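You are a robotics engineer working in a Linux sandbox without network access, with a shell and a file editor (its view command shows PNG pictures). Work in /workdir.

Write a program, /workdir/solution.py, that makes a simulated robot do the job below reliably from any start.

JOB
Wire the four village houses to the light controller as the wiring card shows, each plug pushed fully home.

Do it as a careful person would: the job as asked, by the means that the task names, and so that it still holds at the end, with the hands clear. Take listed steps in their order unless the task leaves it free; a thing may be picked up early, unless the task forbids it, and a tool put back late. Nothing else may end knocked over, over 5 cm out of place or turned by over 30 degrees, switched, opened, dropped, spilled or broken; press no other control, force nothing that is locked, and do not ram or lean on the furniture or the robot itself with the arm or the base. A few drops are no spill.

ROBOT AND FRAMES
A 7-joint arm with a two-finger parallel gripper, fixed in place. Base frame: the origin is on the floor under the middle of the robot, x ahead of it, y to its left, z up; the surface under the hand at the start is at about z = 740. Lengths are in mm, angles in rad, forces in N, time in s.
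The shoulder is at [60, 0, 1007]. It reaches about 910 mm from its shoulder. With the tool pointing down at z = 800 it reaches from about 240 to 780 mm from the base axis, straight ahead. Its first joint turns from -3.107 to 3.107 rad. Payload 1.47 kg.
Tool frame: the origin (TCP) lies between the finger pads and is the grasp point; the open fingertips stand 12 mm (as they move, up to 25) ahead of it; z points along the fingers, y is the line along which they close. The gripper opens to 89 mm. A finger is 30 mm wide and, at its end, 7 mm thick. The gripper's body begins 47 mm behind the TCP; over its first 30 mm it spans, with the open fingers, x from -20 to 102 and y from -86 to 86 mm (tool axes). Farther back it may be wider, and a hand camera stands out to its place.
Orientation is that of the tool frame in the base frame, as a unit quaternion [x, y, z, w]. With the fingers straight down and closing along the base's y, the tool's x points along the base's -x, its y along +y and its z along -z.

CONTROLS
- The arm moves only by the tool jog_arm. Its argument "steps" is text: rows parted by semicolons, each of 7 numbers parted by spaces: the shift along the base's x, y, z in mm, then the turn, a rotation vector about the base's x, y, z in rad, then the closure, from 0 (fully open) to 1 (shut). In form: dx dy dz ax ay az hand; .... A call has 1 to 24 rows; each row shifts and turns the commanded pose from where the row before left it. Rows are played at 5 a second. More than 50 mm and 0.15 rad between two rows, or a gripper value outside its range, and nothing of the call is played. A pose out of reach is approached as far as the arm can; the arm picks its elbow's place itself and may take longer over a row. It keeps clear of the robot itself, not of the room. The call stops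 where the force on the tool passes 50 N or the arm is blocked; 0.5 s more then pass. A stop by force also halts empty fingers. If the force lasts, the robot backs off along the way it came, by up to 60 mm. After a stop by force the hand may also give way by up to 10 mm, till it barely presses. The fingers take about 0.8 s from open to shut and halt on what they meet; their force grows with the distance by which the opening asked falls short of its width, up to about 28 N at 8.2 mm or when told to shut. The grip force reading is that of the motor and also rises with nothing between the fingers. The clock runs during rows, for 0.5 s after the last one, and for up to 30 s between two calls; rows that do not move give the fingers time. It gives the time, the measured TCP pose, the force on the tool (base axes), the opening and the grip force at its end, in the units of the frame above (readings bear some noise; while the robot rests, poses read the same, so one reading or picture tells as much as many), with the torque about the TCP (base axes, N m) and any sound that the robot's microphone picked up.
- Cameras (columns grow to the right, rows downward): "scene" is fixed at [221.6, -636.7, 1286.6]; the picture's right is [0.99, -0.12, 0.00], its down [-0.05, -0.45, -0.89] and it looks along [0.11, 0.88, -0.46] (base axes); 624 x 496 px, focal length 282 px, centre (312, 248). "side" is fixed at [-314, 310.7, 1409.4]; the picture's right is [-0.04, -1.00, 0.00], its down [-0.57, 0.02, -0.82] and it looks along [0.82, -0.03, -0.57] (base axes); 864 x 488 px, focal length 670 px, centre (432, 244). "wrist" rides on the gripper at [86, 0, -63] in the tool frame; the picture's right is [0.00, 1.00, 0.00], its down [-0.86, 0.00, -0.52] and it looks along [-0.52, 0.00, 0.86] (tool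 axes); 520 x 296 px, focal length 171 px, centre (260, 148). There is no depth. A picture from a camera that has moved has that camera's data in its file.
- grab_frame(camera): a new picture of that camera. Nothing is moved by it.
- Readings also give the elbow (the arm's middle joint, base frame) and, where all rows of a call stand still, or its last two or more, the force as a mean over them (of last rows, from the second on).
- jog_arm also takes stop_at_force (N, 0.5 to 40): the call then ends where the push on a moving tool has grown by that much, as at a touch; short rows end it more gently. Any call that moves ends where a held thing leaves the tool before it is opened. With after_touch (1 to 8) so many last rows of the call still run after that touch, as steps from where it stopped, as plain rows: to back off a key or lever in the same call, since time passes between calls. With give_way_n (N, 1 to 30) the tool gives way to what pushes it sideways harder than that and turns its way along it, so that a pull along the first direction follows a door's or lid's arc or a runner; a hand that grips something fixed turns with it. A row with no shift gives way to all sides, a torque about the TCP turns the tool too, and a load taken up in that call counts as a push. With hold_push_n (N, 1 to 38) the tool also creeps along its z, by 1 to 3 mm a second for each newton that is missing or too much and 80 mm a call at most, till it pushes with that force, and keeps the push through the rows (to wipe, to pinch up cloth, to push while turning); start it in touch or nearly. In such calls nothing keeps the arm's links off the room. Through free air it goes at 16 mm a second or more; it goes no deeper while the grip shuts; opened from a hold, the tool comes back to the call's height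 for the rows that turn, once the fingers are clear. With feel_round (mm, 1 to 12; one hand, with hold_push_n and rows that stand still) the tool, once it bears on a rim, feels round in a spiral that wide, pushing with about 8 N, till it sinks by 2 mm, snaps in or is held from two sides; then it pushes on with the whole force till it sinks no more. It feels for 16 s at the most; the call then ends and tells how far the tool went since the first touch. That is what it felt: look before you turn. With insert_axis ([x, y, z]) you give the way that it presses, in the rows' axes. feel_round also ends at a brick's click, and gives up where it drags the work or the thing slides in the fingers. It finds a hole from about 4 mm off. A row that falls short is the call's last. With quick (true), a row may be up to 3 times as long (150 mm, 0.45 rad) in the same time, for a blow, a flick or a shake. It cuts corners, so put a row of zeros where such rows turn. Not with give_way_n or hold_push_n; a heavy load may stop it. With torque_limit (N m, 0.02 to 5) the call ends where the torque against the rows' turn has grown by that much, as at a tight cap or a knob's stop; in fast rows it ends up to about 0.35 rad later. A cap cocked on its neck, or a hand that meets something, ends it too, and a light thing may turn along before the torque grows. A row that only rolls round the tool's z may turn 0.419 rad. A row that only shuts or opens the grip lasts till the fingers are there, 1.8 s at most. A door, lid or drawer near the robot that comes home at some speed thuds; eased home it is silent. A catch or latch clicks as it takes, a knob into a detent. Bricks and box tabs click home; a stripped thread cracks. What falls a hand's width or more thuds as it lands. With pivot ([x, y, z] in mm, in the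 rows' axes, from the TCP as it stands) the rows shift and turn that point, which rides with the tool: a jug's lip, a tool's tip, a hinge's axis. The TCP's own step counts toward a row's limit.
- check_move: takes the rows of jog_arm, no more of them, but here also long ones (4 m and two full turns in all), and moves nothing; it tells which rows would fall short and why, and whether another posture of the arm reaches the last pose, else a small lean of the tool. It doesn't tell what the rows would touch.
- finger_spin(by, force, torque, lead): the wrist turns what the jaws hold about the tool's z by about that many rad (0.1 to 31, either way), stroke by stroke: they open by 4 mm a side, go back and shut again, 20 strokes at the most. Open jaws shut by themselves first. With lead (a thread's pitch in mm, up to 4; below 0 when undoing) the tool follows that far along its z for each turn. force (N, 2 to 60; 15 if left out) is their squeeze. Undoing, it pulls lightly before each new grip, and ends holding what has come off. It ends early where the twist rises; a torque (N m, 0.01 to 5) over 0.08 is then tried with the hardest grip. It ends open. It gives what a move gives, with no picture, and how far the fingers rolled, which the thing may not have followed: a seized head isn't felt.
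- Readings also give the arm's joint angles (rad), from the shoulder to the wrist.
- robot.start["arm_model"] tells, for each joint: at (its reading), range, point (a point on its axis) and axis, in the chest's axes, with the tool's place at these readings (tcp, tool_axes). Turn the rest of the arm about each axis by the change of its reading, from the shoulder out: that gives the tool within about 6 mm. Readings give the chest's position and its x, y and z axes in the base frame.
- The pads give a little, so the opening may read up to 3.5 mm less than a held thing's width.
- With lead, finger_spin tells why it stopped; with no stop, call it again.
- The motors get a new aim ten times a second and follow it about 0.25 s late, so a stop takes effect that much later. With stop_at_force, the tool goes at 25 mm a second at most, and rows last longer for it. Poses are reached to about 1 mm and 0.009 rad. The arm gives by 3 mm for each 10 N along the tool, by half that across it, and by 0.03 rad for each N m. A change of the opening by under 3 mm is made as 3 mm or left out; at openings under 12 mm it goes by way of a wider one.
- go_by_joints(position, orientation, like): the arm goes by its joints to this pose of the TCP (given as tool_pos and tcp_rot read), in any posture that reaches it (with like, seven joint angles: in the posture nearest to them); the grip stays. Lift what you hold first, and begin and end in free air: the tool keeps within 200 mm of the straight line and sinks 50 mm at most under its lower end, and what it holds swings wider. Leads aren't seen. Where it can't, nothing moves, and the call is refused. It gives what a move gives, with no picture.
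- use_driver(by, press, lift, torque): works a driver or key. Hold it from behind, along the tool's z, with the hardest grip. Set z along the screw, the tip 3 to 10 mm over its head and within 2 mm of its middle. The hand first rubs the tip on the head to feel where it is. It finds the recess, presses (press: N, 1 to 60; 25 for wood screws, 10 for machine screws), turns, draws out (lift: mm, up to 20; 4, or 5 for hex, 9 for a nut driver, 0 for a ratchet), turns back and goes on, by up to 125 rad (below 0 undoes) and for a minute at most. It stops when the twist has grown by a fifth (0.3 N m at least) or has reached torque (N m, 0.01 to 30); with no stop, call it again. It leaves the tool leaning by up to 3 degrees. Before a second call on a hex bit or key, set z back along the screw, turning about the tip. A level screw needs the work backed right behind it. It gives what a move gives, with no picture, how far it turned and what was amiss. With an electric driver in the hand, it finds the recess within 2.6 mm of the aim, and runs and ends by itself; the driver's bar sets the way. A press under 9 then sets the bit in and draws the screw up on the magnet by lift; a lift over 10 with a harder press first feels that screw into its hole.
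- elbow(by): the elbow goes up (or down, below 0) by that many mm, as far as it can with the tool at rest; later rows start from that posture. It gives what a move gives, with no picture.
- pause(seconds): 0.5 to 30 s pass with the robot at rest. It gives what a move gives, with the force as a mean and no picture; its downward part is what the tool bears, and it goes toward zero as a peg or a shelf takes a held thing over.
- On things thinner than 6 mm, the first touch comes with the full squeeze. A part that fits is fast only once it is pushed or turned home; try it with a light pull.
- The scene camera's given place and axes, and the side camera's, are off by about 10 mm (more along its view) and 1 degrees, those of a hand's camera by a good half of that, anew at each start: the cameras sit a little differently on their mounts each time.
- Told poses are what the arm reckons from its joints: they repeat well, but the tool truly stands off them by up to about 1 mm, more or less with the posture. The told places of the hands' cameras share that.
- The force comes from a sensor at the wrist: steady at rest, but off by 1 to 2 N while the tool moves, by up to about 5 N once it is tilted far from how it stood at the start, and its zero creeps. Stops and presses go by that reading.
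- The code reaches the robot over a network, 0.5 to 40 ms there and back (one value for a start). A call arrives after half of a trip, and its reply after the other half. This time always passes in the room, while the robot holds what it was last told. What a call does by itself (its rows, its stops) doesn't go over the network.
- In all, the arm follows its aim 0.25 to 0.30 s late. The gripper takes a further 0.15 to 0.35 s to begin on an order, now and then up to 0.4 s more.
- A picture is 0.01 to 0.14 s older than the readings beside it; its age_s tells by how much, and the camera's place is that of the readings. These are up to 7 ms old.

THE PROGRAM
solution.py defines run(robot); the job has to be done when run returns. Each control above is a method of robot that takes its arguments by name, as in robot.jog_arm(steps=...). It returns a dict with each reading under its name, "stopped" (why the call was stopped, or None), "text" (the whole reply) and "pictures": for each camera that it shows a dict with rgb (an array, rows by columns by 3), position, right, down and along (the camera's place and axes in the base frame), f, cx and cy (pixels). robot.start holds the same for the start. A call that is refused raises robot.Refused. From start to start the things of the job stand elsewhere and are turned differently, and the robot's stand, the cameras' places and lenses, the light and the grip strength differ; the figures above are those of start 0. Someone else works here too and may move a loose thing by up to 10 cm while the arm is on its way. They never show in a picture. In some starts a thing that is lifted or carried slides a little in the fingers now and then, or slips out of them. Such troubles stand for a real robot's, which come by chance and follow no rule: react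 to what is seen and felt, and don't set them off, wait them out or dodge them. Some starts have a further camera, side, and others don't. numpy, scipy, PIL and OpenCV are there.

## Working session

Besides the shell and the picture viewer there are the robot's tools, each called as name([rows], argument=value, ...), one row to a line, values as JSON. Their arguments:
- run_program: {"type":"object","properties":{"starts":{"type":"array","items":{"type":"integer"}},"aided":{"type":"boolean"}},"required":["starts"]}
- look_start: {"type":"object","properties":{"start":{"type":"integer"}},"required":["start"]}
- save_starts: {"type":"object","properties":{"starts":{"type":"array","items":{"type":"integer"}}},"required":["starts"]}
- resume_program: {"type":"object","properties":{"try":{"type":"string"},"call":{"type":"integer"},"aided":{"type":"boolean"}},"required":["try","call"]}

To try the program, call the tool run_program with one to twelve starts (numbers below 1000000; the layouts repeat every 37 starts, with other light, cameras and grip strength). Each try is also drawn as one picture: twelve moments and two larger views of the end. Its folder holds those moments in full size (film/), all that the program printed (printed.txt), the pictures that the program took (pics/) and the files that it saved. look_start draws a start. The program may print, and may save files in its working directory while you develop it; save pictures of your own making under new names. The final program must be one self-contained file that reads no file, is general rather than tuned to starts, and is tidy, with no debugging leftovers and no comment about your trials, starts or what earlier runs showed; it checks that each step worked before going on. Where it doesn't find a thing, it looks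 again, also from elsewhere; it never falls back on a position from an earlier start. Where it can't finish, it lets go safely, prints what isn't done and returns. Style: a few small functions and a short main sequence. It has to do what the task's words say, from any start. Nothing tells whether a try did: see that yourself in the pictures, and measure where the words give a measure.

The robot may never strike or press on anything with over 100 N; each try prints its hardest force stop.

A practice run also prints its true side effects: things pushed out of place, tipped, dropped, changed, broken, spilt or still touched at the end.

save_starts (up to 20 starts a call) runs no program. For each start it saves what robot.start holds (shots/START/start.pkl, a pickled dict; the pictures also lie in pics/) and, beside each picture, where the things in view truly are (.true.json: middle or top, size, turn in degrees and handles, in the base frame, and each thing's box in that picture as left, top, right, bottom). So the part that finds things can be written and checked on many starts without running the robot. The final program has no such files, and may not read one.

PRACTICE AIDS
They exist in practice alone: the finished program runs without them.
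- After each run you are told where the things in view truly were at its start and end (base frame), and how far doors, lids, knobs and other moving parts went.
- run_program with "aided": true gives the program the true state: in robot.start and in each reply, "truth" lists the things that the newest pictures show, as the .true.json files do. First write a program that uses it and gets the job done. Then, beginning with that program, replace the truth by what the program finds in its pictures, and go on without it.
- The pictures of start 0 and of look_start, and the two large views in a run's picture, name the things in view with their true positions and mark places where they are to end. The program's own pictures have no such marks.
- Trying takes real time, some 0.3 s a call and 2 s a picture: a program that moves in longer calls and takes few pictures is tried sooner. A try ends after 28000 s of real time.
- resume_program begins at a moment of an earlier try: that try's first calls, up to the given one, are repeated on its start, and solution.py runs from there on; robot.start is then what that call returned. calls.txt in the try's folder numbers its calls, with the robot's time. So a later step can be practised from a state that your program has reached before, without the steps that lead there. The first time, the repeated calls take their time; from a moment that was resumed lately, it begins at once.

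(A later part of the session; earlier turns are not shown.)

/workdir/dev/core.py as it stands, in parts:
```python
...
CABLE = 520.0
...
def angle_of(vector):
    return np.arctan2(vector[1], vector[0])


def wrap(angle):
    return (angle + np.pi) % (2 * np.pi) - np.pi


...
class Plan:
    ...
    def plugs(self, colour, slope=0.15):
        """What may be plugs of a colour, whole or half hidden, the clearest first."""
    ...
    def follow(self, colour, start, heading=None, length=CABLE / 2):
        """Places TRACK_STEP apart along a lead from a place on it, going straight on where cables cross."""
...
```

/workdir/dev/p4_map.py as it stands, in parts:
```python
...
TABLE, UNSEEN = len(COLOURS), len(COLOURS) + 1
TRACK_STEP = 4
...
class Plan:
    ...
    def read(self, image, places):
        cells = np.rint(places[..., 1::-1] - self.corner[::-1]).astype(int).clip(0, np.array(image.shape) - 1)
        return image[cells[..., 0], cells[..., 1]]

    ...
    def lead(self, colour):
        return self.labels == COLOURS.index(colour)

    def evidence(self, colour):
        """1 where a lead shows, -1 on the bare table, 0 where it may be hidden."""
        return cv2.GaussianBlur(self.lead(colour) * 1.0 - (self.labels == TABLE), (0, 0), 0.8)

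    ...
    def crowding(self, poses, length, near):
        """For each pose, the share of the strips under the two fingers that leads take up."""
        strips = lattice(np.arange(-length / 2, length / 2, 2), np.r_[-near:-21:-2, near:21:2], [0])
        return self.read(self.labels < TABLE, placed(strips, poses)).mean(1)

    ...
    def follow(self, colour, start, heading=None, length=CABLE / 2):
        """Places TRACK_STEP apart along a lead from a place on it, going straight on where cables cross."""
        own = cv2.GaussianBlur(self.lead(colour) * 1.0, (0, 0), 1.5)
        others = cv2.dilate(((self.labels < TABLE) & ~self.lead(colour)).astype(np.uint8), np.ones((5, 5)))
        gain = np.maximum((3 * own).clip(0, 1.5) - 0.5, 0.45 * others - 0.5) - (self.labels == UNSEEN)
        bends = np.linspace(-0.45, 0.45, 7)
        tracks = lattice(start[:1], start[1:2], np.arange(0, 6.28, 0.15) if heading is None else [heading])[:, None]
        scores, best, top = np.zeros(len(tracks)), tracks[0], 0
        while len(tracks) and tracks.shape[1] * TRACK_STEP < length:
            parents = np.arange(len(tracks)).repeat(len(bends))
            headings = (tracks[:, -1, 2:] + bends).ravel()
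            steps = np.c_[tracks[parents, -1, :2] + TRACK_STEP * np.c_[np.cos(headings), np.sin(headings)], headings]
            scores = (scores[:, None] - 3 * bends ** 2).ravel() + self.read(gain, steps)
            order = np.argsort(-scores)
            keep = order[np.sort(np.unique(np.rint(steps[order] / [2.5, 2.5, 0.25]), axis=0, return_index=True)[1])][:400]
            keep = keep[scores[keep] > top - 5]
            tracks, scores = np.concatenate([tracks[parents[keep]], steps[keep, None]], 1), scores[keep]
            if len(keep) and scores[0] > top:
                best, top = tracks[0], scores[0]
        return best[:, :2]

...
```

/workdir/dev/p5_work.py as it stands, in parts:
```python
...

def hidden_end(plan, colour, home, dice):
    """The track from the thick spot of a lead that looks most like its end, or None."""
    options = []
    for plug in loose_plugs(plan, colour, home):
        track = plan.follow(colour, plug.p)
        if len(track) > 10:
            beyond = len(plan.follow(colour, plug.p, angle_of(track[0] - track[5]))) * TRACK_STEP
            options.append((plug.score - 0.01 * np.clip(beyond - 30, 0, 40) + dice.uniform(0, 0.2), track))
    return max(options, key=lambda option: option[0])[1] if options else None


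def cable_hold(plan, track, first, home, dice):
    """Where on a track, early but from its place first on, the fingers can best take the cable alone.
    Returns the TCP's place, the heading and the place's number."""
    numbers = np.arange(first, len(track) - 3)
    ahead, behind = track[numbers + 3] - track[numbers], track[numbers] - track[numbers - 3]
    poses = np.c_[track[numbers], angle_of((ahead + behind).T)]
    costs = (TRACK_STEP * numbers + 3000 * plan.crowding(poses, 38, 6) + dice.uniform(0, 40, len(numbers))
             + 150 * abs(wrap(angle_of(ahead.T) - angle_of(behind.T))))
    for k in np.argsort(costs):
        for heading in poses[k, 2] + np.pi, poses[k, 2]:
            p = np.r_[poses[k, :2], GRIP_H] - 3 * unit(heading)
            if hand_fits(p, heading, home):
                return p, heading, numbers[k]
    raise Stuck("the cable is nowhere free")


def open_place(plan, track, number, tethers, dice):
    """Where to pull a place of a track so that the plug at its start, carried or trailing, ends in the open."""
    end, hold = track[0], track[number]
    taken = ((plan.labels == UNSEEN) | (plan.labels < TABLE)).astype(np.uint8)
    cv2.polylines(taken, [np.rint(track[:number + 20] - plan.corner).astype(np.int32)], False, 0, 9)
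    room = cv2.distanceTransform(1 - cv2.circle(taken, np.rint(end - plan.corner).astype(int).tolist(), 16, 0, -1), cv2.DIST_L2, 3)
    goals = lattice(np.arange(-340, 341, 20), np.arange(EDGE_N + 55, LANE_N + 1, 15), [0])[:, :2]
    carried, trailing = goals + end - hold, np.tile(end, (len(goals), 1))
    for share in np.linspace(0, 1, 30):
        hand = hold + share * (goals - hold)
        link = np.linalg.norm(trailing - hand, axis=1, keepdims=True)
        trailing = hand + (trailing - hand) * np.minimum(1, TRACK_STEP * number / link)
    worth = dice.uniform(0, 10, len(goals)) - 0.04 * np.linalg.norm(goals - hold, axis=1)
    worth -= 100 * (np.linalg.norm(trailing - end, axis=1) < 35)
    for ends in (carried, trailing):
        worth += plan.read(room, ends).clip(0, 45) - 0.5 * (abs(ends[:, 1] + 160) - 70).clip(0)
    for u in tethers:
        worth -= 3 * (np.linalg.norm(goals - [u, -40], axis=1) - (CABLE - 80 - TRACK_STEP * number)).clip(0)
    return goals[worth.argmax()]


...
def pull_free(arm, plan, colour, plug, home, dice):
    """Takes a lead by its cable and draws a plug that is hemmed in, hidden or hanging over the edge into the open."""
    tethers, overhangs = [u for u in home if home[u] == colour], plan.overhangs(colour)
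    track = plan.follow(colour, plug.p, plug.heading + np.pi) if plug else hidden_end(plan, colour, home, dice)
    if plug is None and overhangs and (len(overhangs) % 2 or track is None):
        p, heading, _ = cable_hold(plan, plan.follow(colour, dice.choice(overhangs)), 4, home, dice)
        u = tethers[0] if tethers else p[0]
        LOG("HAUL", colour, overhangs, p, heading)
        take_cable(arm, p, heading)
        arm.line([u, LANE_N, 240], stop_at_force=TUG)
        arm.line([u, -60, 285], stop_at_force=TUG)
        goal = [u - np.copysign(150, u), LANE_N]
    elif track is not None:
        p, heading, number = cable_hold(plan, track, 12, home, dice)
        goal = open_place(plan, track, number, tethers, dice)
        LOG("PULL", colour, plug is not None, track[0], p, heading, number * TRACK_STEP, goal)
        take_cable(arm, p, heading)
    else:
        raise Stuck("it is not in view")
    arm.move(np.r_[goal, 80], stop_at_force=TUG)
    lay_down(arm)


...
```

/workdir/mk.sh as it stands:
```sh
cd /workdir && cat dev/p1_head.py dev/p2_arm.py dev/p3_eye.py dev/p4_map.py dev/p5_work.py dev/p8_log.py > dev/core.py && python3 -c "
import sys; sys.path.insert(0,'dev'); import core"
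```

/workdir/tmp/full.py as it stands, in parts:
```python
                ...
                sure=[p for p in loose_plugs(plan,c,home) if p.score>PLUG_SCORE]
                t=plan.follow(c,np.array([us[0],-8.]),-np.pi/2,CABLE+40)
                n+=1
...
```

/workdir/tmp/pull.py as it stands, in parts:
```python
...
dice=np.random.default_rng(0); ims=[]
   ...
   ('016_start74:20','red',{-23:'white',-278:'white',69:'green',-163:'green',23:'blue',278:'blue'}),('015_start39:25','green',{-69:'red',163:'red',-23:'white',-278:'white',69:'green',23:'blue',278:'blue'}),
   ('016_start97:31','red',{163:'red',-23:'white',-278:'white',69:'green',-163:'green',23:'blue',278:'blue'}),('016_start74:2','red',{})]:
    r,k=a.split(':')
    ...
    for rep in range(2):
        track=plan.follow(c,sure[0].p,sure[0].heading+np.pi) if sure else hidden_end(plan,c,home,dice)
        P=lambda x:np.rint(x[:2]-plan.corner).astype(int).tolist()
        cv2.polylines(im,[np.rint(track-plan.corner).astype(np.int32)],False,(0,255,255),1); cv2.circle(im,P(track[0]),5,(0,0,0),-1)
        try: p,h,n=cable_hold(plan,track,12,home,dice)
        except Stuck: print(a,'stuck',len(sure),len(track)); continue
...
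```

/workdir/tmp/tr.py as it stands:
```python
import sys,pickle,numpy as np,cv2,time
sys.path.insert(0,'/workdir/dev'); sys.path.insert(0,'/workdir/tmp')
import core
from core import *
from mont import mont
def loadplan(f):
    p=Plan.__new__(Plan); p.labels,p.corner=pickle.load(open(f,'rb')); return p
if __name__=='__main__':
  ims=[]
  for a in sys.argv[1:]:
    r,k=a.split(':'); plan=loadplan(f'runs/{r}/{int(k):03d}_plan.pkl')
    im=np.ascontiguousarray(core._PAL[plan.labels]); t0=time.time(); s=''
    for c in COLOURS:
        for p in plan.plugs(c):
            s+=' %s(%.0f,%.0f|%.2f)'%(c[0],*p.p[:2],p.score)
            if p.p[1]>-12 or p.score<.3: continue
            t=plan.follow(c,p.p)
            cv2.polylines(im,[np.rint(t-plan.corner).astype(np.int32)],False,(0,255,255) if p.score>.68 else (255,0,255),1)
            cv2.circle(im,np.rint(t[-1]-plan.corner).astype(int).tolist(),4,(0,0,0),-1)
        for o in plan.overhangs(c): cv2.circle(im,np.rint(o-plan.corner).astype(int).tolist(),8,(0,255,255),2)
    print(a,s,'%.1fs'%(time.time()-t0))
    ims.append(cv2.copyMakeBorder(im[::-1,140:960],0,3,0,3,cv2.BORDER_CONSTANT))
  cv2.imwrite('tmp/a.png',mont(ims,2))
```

View /workdir/tmp/a.png

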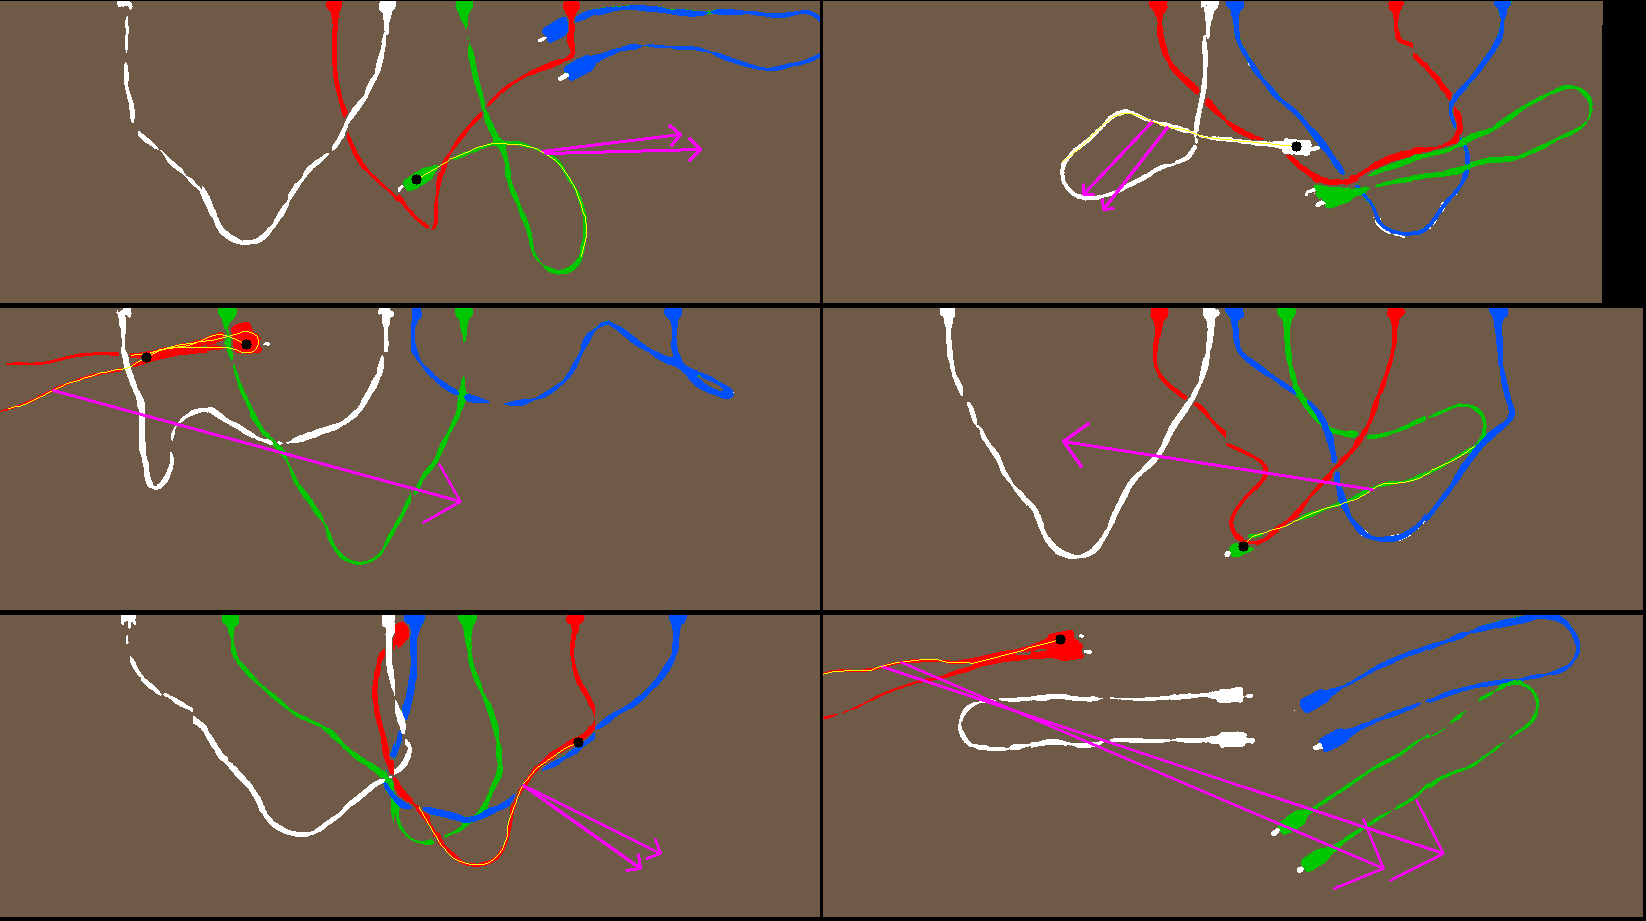

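```bash
cd /workdir && sed -i "s/01\[56\]\*/016*/" tmp/full.py && time python3 tmp/full.py
```

```text
runs/016_start100 005_plan red 1 560
runs/016_start100 018_plan white 1 560
runs/016_start100 027_plan white 1 560
runs/016_start74 005_plan white 1 560
runs/016_start74 011_plan blue 1 560
runs/016_start79 011_plan red 1 560
runs/016_start79 017_plan white 1 252
runs/016_start79 023_plan green 1 560
runs/016_start81 011_plan red 0 560
runs/016_start82 020_plan green 0 560
runs/016_start82 029_plan white 1 560
runs/016_start86 006_plan red 1 560
runs/016_start89 005_plan red 1 560
runs/016_start89 011_plan blue 1 560
runs/016_start90 012_plan white 1 560
runs/016_start90 022_plan green 1 560
runs/016_start90 023_plan green 1 560
runs/016_start90 024_plan green 1 560
runs/016_start90 025_plan green 1 560
runs/016_start90 028_plan green 1 560
runs/016_start90 029_plan green 1 560
runs/016_start90 032_plan green 1 560
runs/016_start90 033_plan green 1 560
runs/016_start90 034_plan green 1 560
runs/016_start90 036_plan green 1 560
runs/016_start90 038_plan green 1 560
runs/016_start90 040_plan green 1 560
runs/016_start97 030_plan red 0 560
runs/016_start97 031_plan red 0 560
runs/016_start97 032_plan red 0 424
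runs/016_start99 017_plan white 0 300
runs/016_start99 018_plan white 0 304
runs/016_start99 019_plan white 0 304
runs/016_start99 020_plan white 0 304
runs/016_start99 021_plan white 0 304
runs/016_start99 022_plan white 0 308
runs/016_start99 025_plan white 0 312
runs/016_start99 028_plan white 0 308
runs/016_start99 029_plan white 0 308
runs/016_start99 030_plan white 0 304
runs/016_start99 031_plan white 0 304
runs/016_start99 032_plan white 0 304
runs/016_start99 033_plan white 0 296
runs/016_start99 034_plan white 0 304
runs/016_start99 035_plan white 0 304
97 45
real	0m47.946s
user	0m45.610s
sys	0m5.552s
```

View /workdir/tmp/a.png

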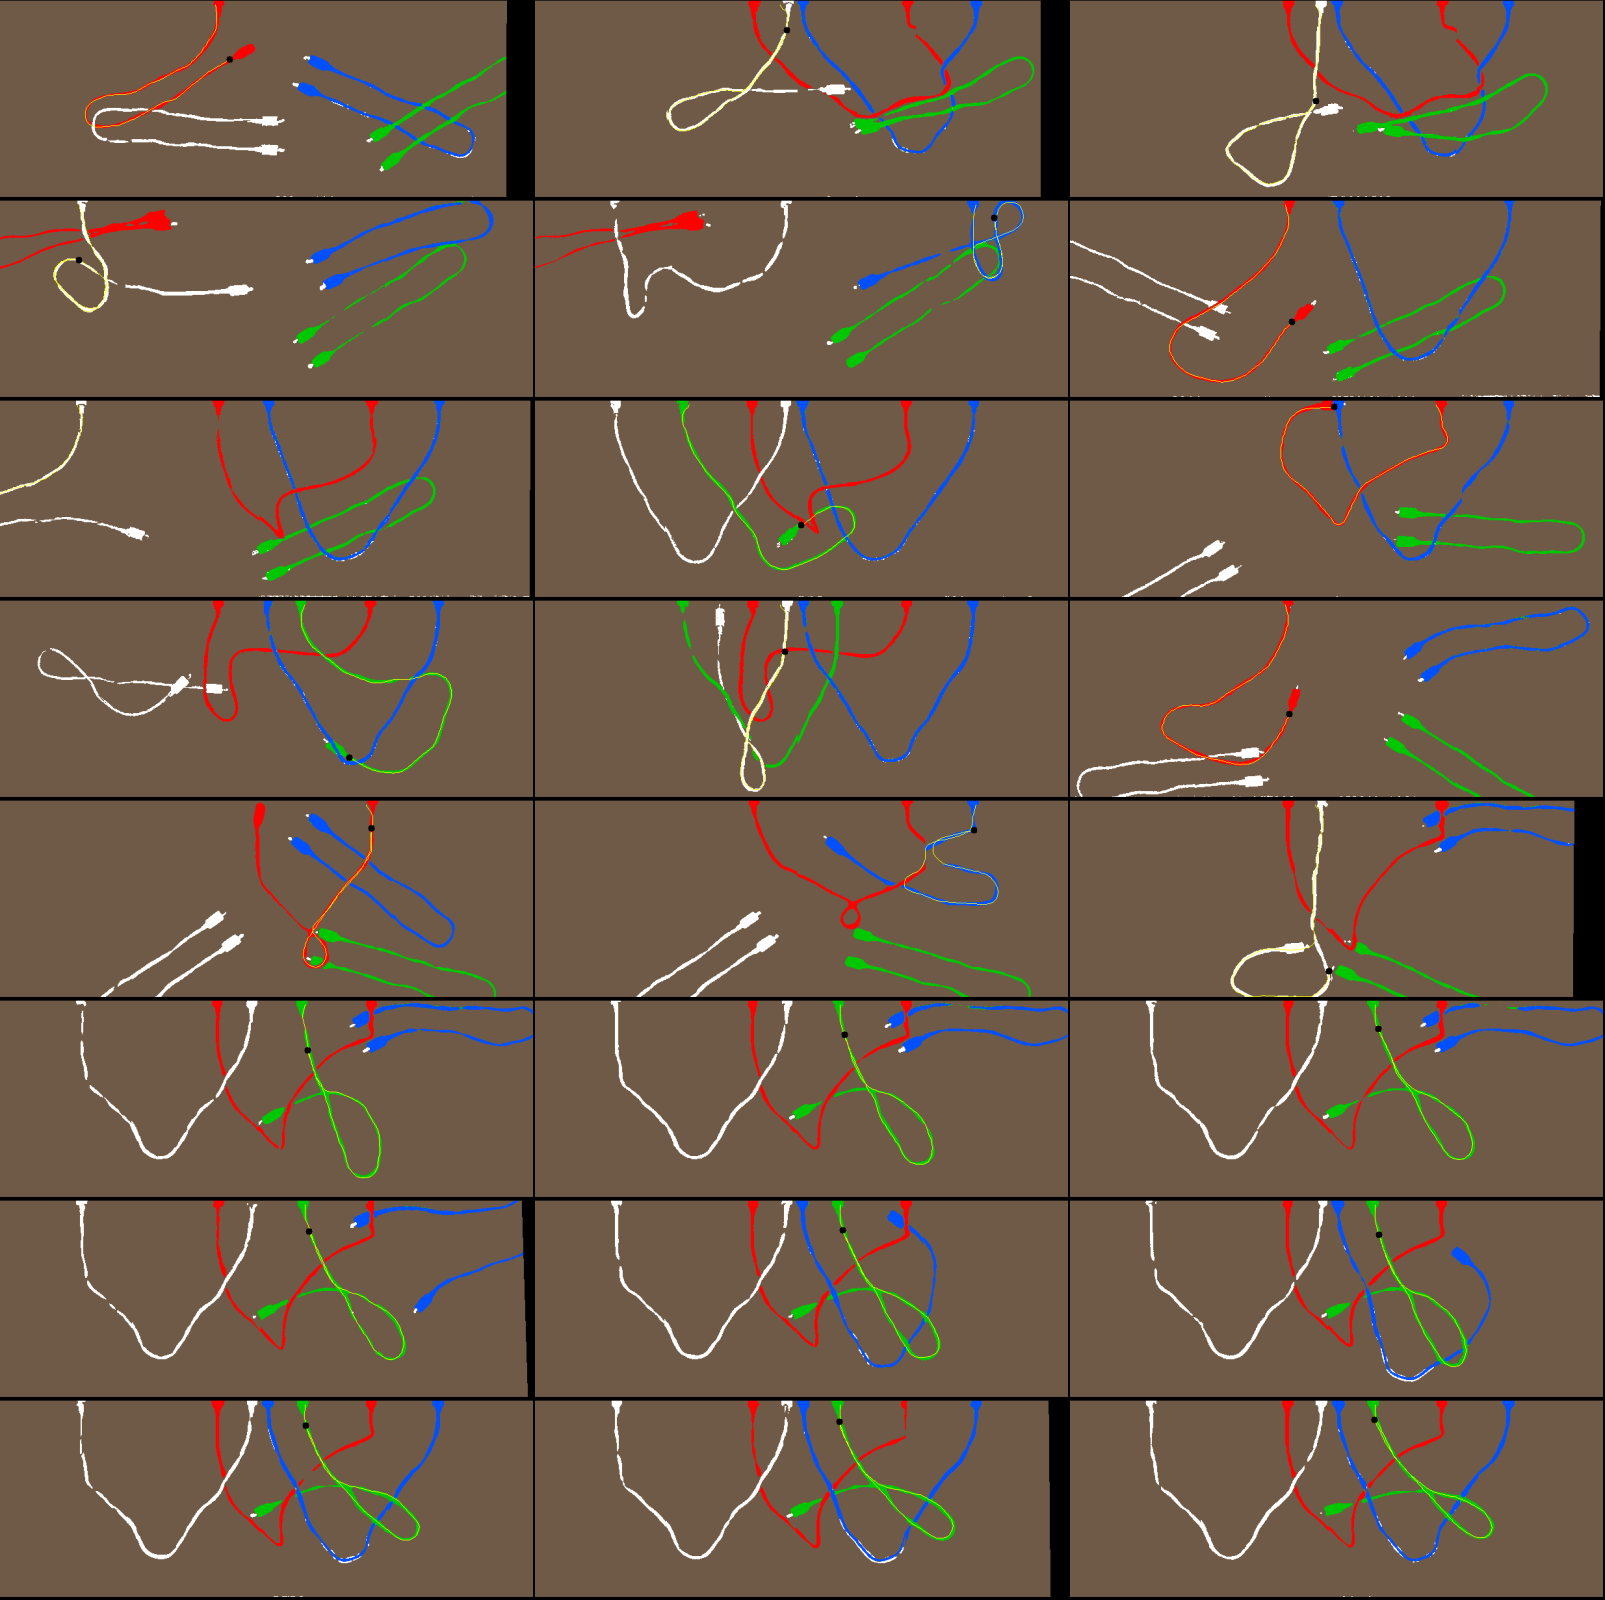

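```bash
cd /workdir && python3 - <<'E'
s=open('dev/p4_map.py').read()
s=s.replace('''            scores = (scores[:, None] - 3 * bends ** 2).ravel() + self.read(gain, steps)
''','''            retraced = (((tracks[parents, :-3, :2] - steps[:, None, :2]) ** 2).sum(2) < 7 ** 2).any(1)
            scores = (scores[:, None] - 3 * bends ** 2).ravel() + np.minimum(self.read(gain, steps), np.where(retraced, -0.1, 1))
''')
open('dev/p4_map.py','w').write(s)
E
sh mk.sh; sed -i 's/CABLE+40/CABLE+80/; s/>25:/>30:/' tmp/full.py; time python3 tmp/full.py
```

```text
runs/016_start79 017_plan white 1 252
runs/016_start81 011_plan red 0 560
runs/016_start82 020_plan green 0 600
runs/016_start89 011_plan blue 1 600
runs/016_start90 012_plan white 1 600
runs/016_start97 030_plan red 0 600
runs/016_start97 031_plan red 0 600
runs/016_start97 032_plan red 0 424
runs/016_start99 017_plan white 0 300
runs/016_start99 018_plan white 0 304
runs/016_start99 019_plan white 0 304
runs/016_start99 020_plan white 0 304
runs/016_start99 021_plan white 0 304
runs/016_start99 022_plan white 0 308
runs/016_start99 025_plan white 0 312
runs/016_start99 028_plan white 0 308
runs/016_start99 029_plan white 0 308
runs/016_start99 030_plan white 0 304
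runs/016_start99 031_plan white 0 304
runs/016_start99 032_plan white 0 304
runs/016_start99 033_plan white 0 296
runs/016_start99 034_plan white 0 304
runs/016_start99 035_plan white 0 304
97 23
real	1m48.097s
user	1m40.853s
sys	0m8.932s
```

View /workdir/tmp/a.png

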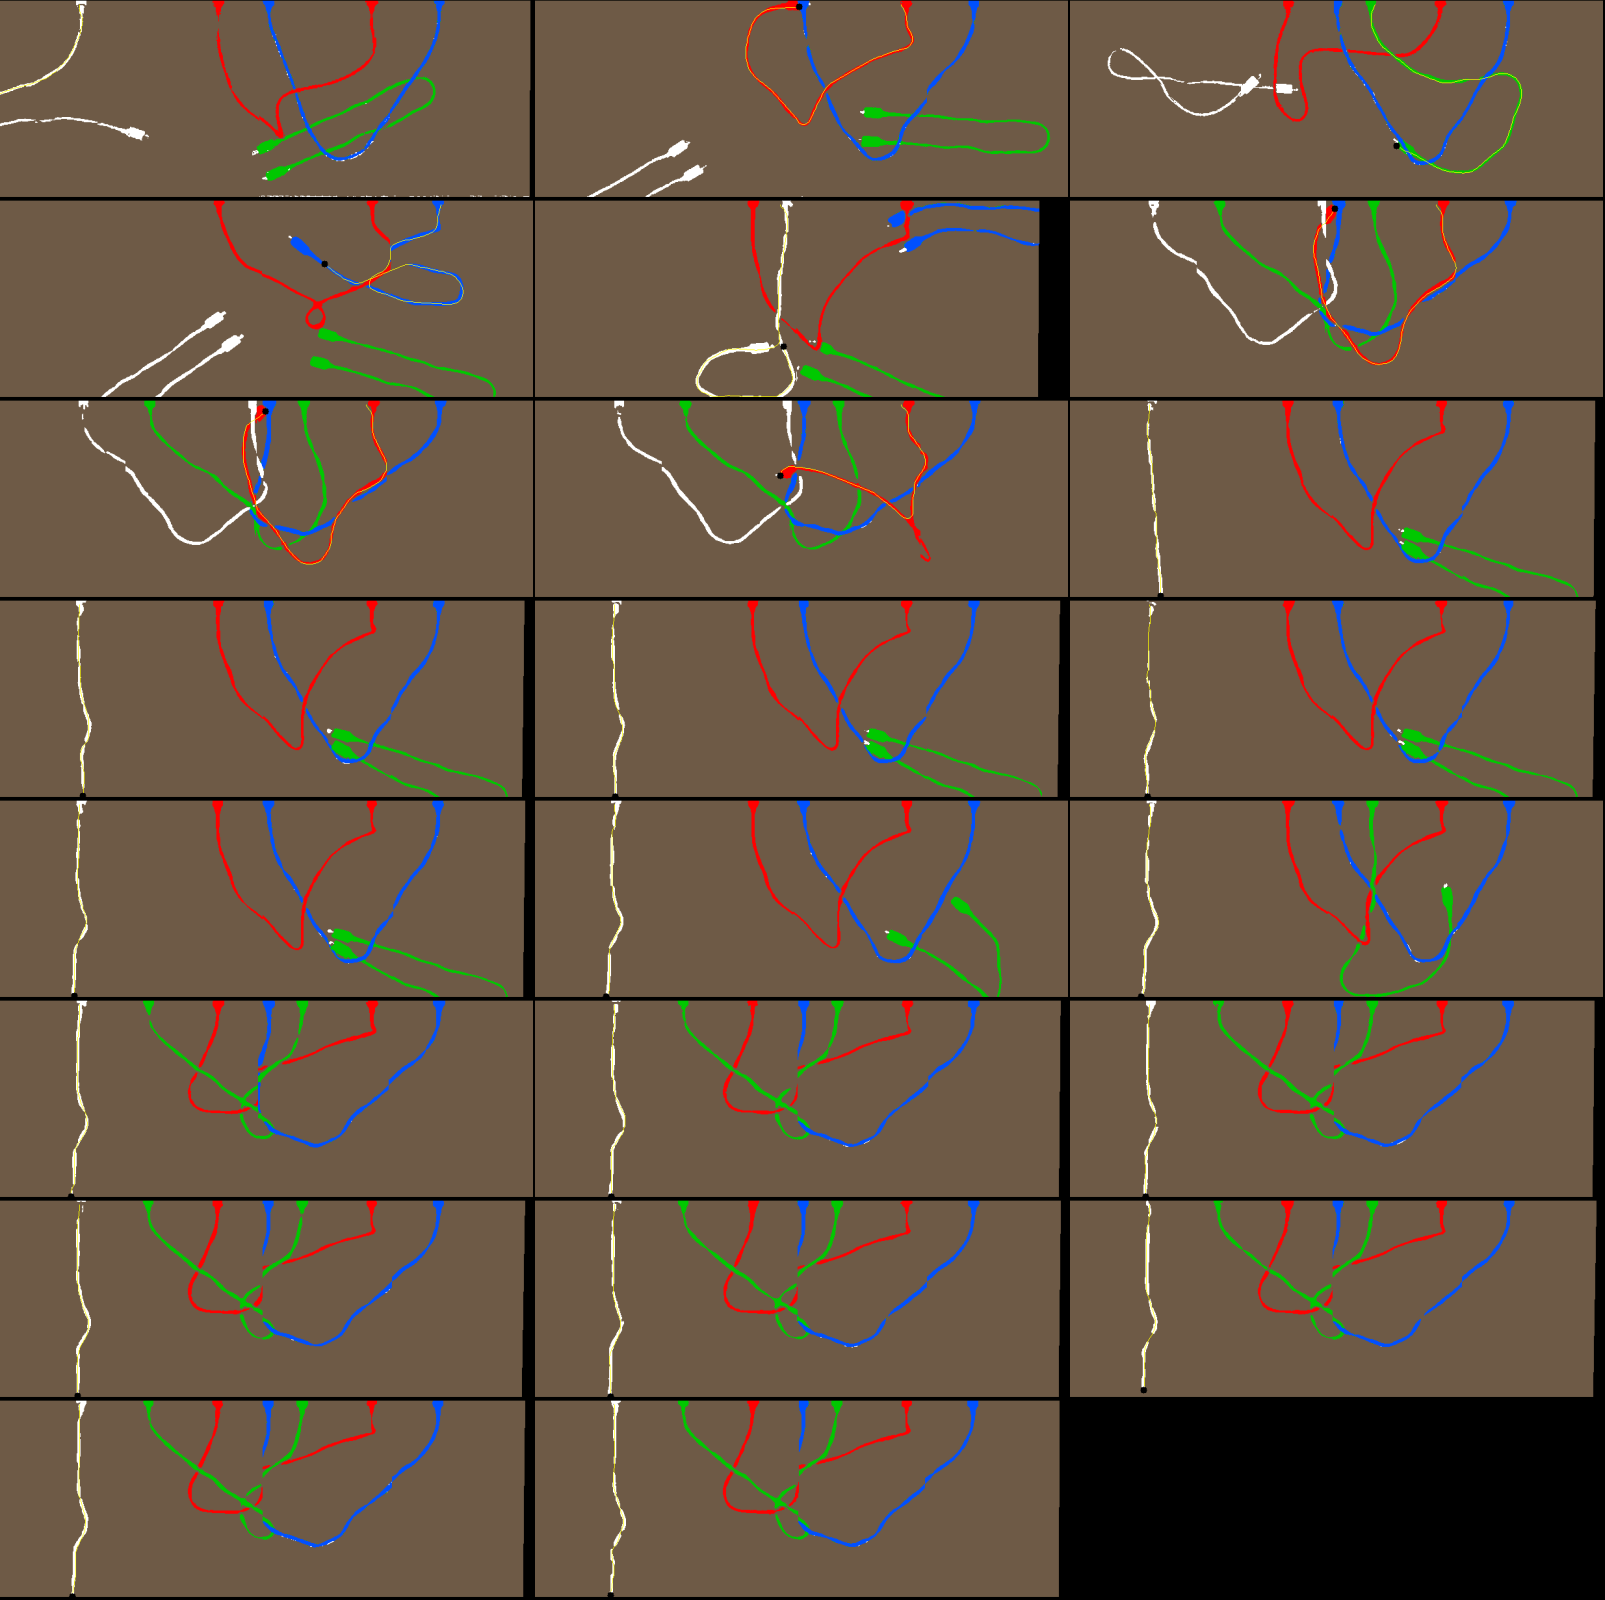

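```bash
cd /workdir && python3 - <<'E'
s=open('dev/p5_work.py').read()
a=s.index('def hidden_end'); b=s.index('def cable_hold')
s=s[:a]+'''def hidden_end(plan, colour, tethers, dice):
    """The track from the end of a lead whose plug does not show plainly, or None: the lead is followed from
    its socket, or else taken up at a thick spot."""
    if tethers:
        return plan.follow(colour, np.array([tethers[0], -8]), -np.pi / 2, CABLE + 80)[::-1]
    spots = plan.plugs(colour)
    return plan.follow(colour, max(spots, key=lambda spot: spot.score + dice.uniform(0, 0.2)).p) if spots else None


'''+s[b:]
s=s.replace('''    worth = dice.uniform(0, 10, len(goals)) - 0.04 * np.linalg.norm(goals - hold, axis=1)
    worth -= 100 * (np.linalg.norm(trailing - end, axis=1) < 35)
''','''    way, drawn = np.linalg.norm(goals - hold, axis=1), np.linalg.norm(trailing - end, axis=1)
    worth = dice.uniform(0, 10, len(goals)) + 2 * drawn.clip(0, 50) - 0.04 * way - (way - 220).clip(0)
''')
s=s.replace("else hidden_end(plan, colour, home, dice)","else hidden_end(plan, colour, tethers, dice)")
open('dev/p5_work.py','w').write(s)
s=open('tmp/pull.py').read()
s=s.replace("hidden_end(plan,c,home,dice)","hidden_end(plan,c,[u for u in home if home[u]==c],dice)")
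s=s.replace("('016_start74:2','red',{})]","('016_start74:2','red',{}),('016_start81:11','red',{163:'red',23:'blue',278:'blue'}),('016_start82:20','green',{-69:'red',163:'red',23:'blue',278:'blue',69:'green'}),('016_start100:22','green',{-69:'red',163:'red',-23:'white',23:'blue',278:'blue'}),('016_start90:22','blue',{-69:'red',163:'red',-23:'white',-278:'white',69:'green'})]")
open('tmp/pull.py','w').write(s)
E
sh mk.sh; time python3 tmp/pull.py
```

```text
real	0m13.985s
user	0m12.634s
sys	0m1.661s
```

View /workdir/tmp/a.png

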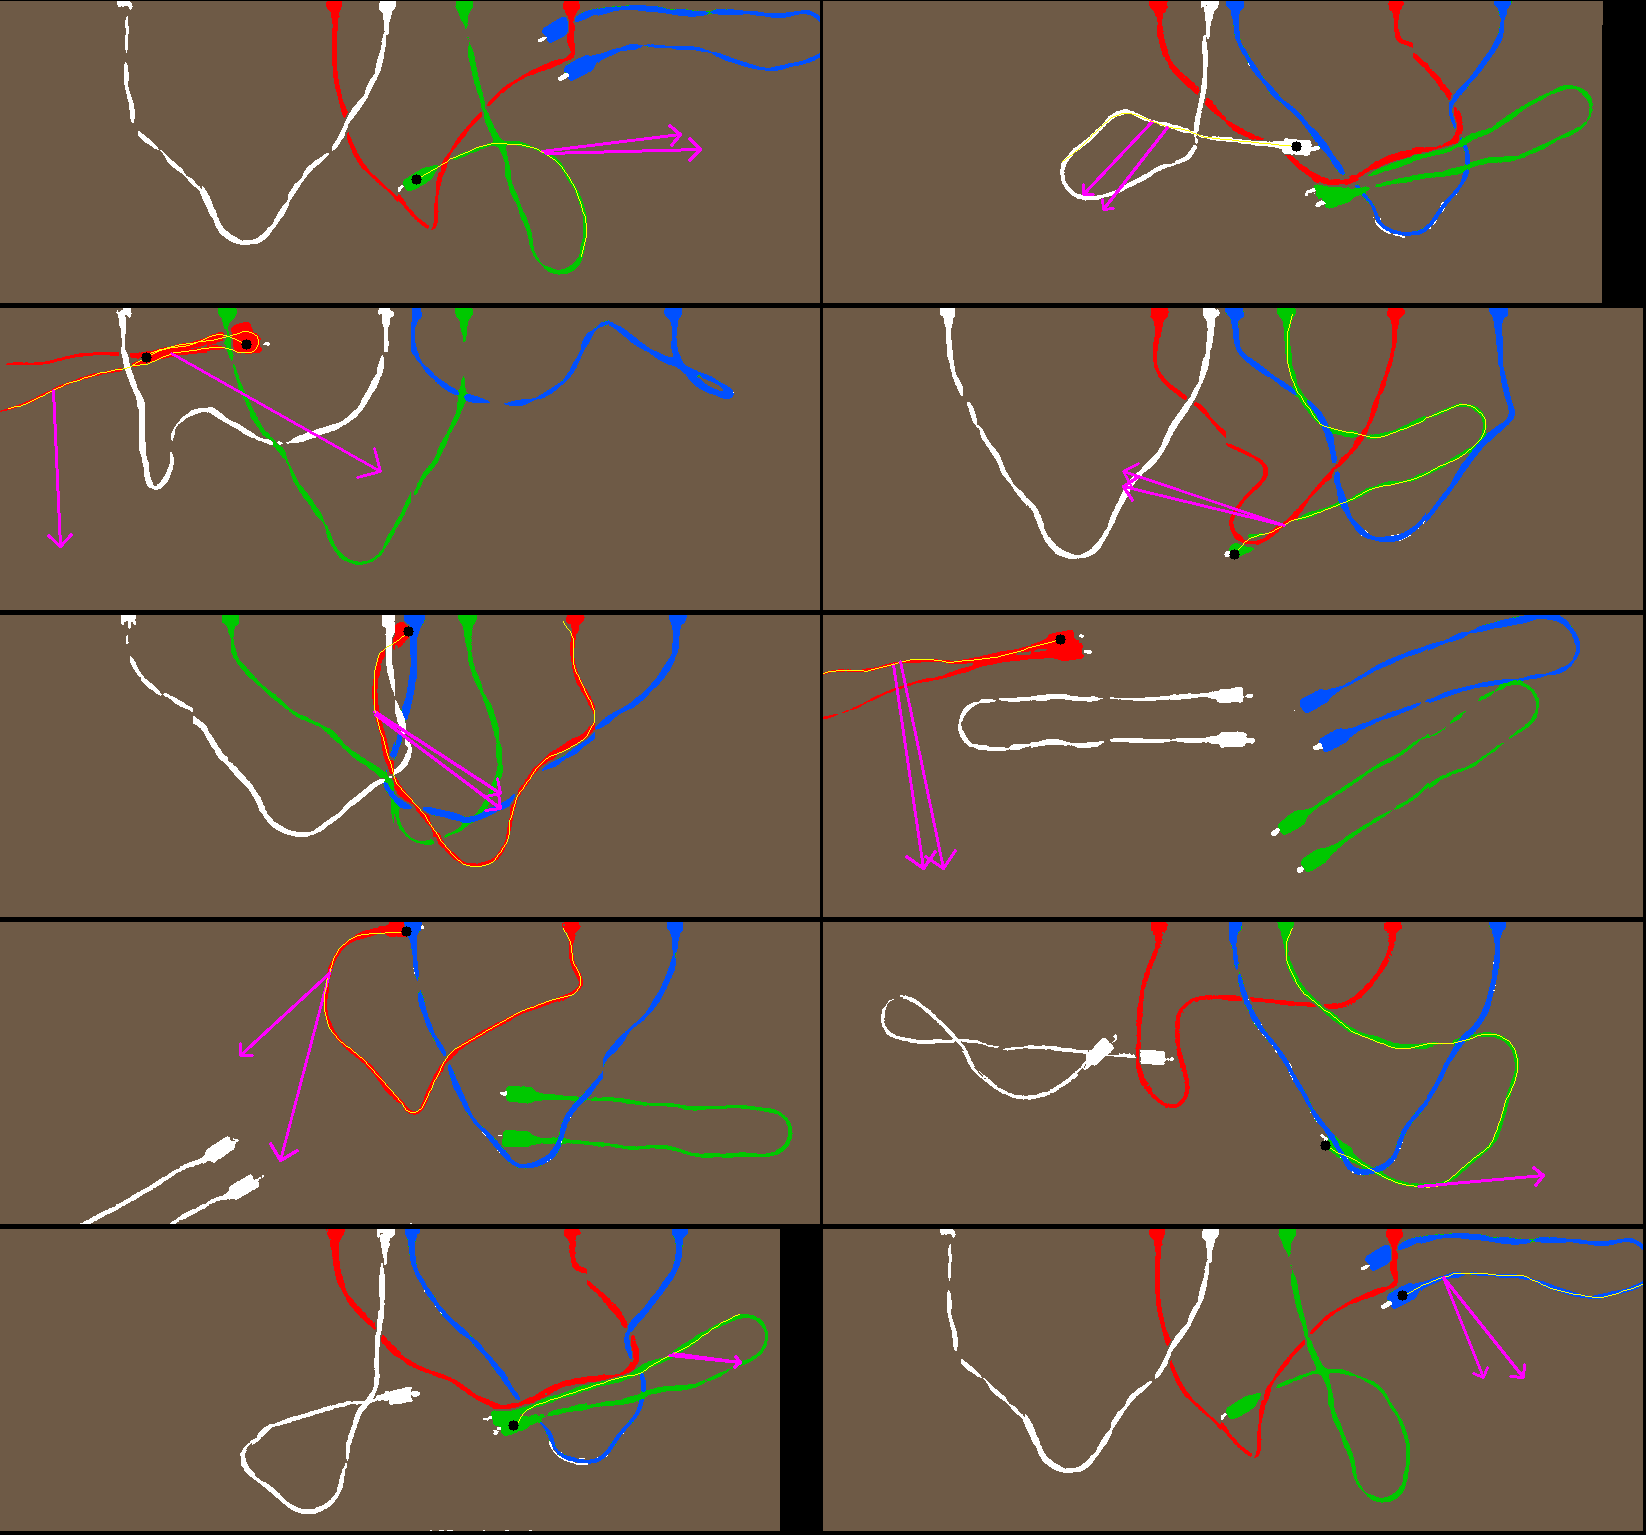

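```bash
cd /workdir && python3 - <<'E'
s=open('dev/p4_map.py').read()
s=s.replace('''    def evidence(self, colour):''','''    def others(self, colour):
        return (self.labels < TABLE) & ~self.lead(colour)

    def evidence(self, colour):''')
s=s.replace("cv2.dilate(((self.labels < TABLE) & ~self.lead(colour)).astype(np.uint8), np.ones((5, 5)))","cv2.dilate(self.others(colour) * 1.0, np.ones((5, 5)))")
open('dev/p4_map.py','w').write(s)
s=open('dev/p5_work.py').read()
s=s.replace("def cable_hold(plan, track, first, home, dice):","def cable_hold(plan, colour, track, first, home, dice):")
s=s.replace('''    costs = (TRACK_STEP * numbers + 3000 * plan.crowding(poses, 38, 6) + dice.uniform(0, 40, len(numbers))
             + 150 * abs(wrap(angle_of(ahead.T) - angle_of(behind.T))))
''','''    clutter = plan.crowding(poses, 38, 6) + plan.read(cv2.blur(plan.others(colour) * 1.0, (21, 21)), poses)
    bend = abs(wrap(angle_of(ahead.T) - angle_of(behind.T)))
    costs = TRACK_STEP * numbers + 3000 * clutter + 150 * bend + dice.uniform(0, 40, len(numbers))
''')
s=s.replace("cable_hold(plan, plan.follow(colour, dice.choice(overhangs)), 4, home, dice)","cable_hold(plan, colour, plan.follow(colour, dice.choice(overhangs)), 4, home, dice)")
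s=s.replace("cable_hold(plan, track, 12, home, dice)","cable_hold(plan, colour, track, 12, home, dice)")
open('dev/p5_work.py','w').write(s)
s=open('tmp/pull.py').read()
s=s.replace("cable_hold(plan,track,","cable_hold(plan,c,track,")
open('tmp/pull.py','w').write(s)
E
sh mk.sh; time python3 tmp/pull.py
```

```text
real	0m14.131s
user	0m13.042s
sys	0m1.882s
```

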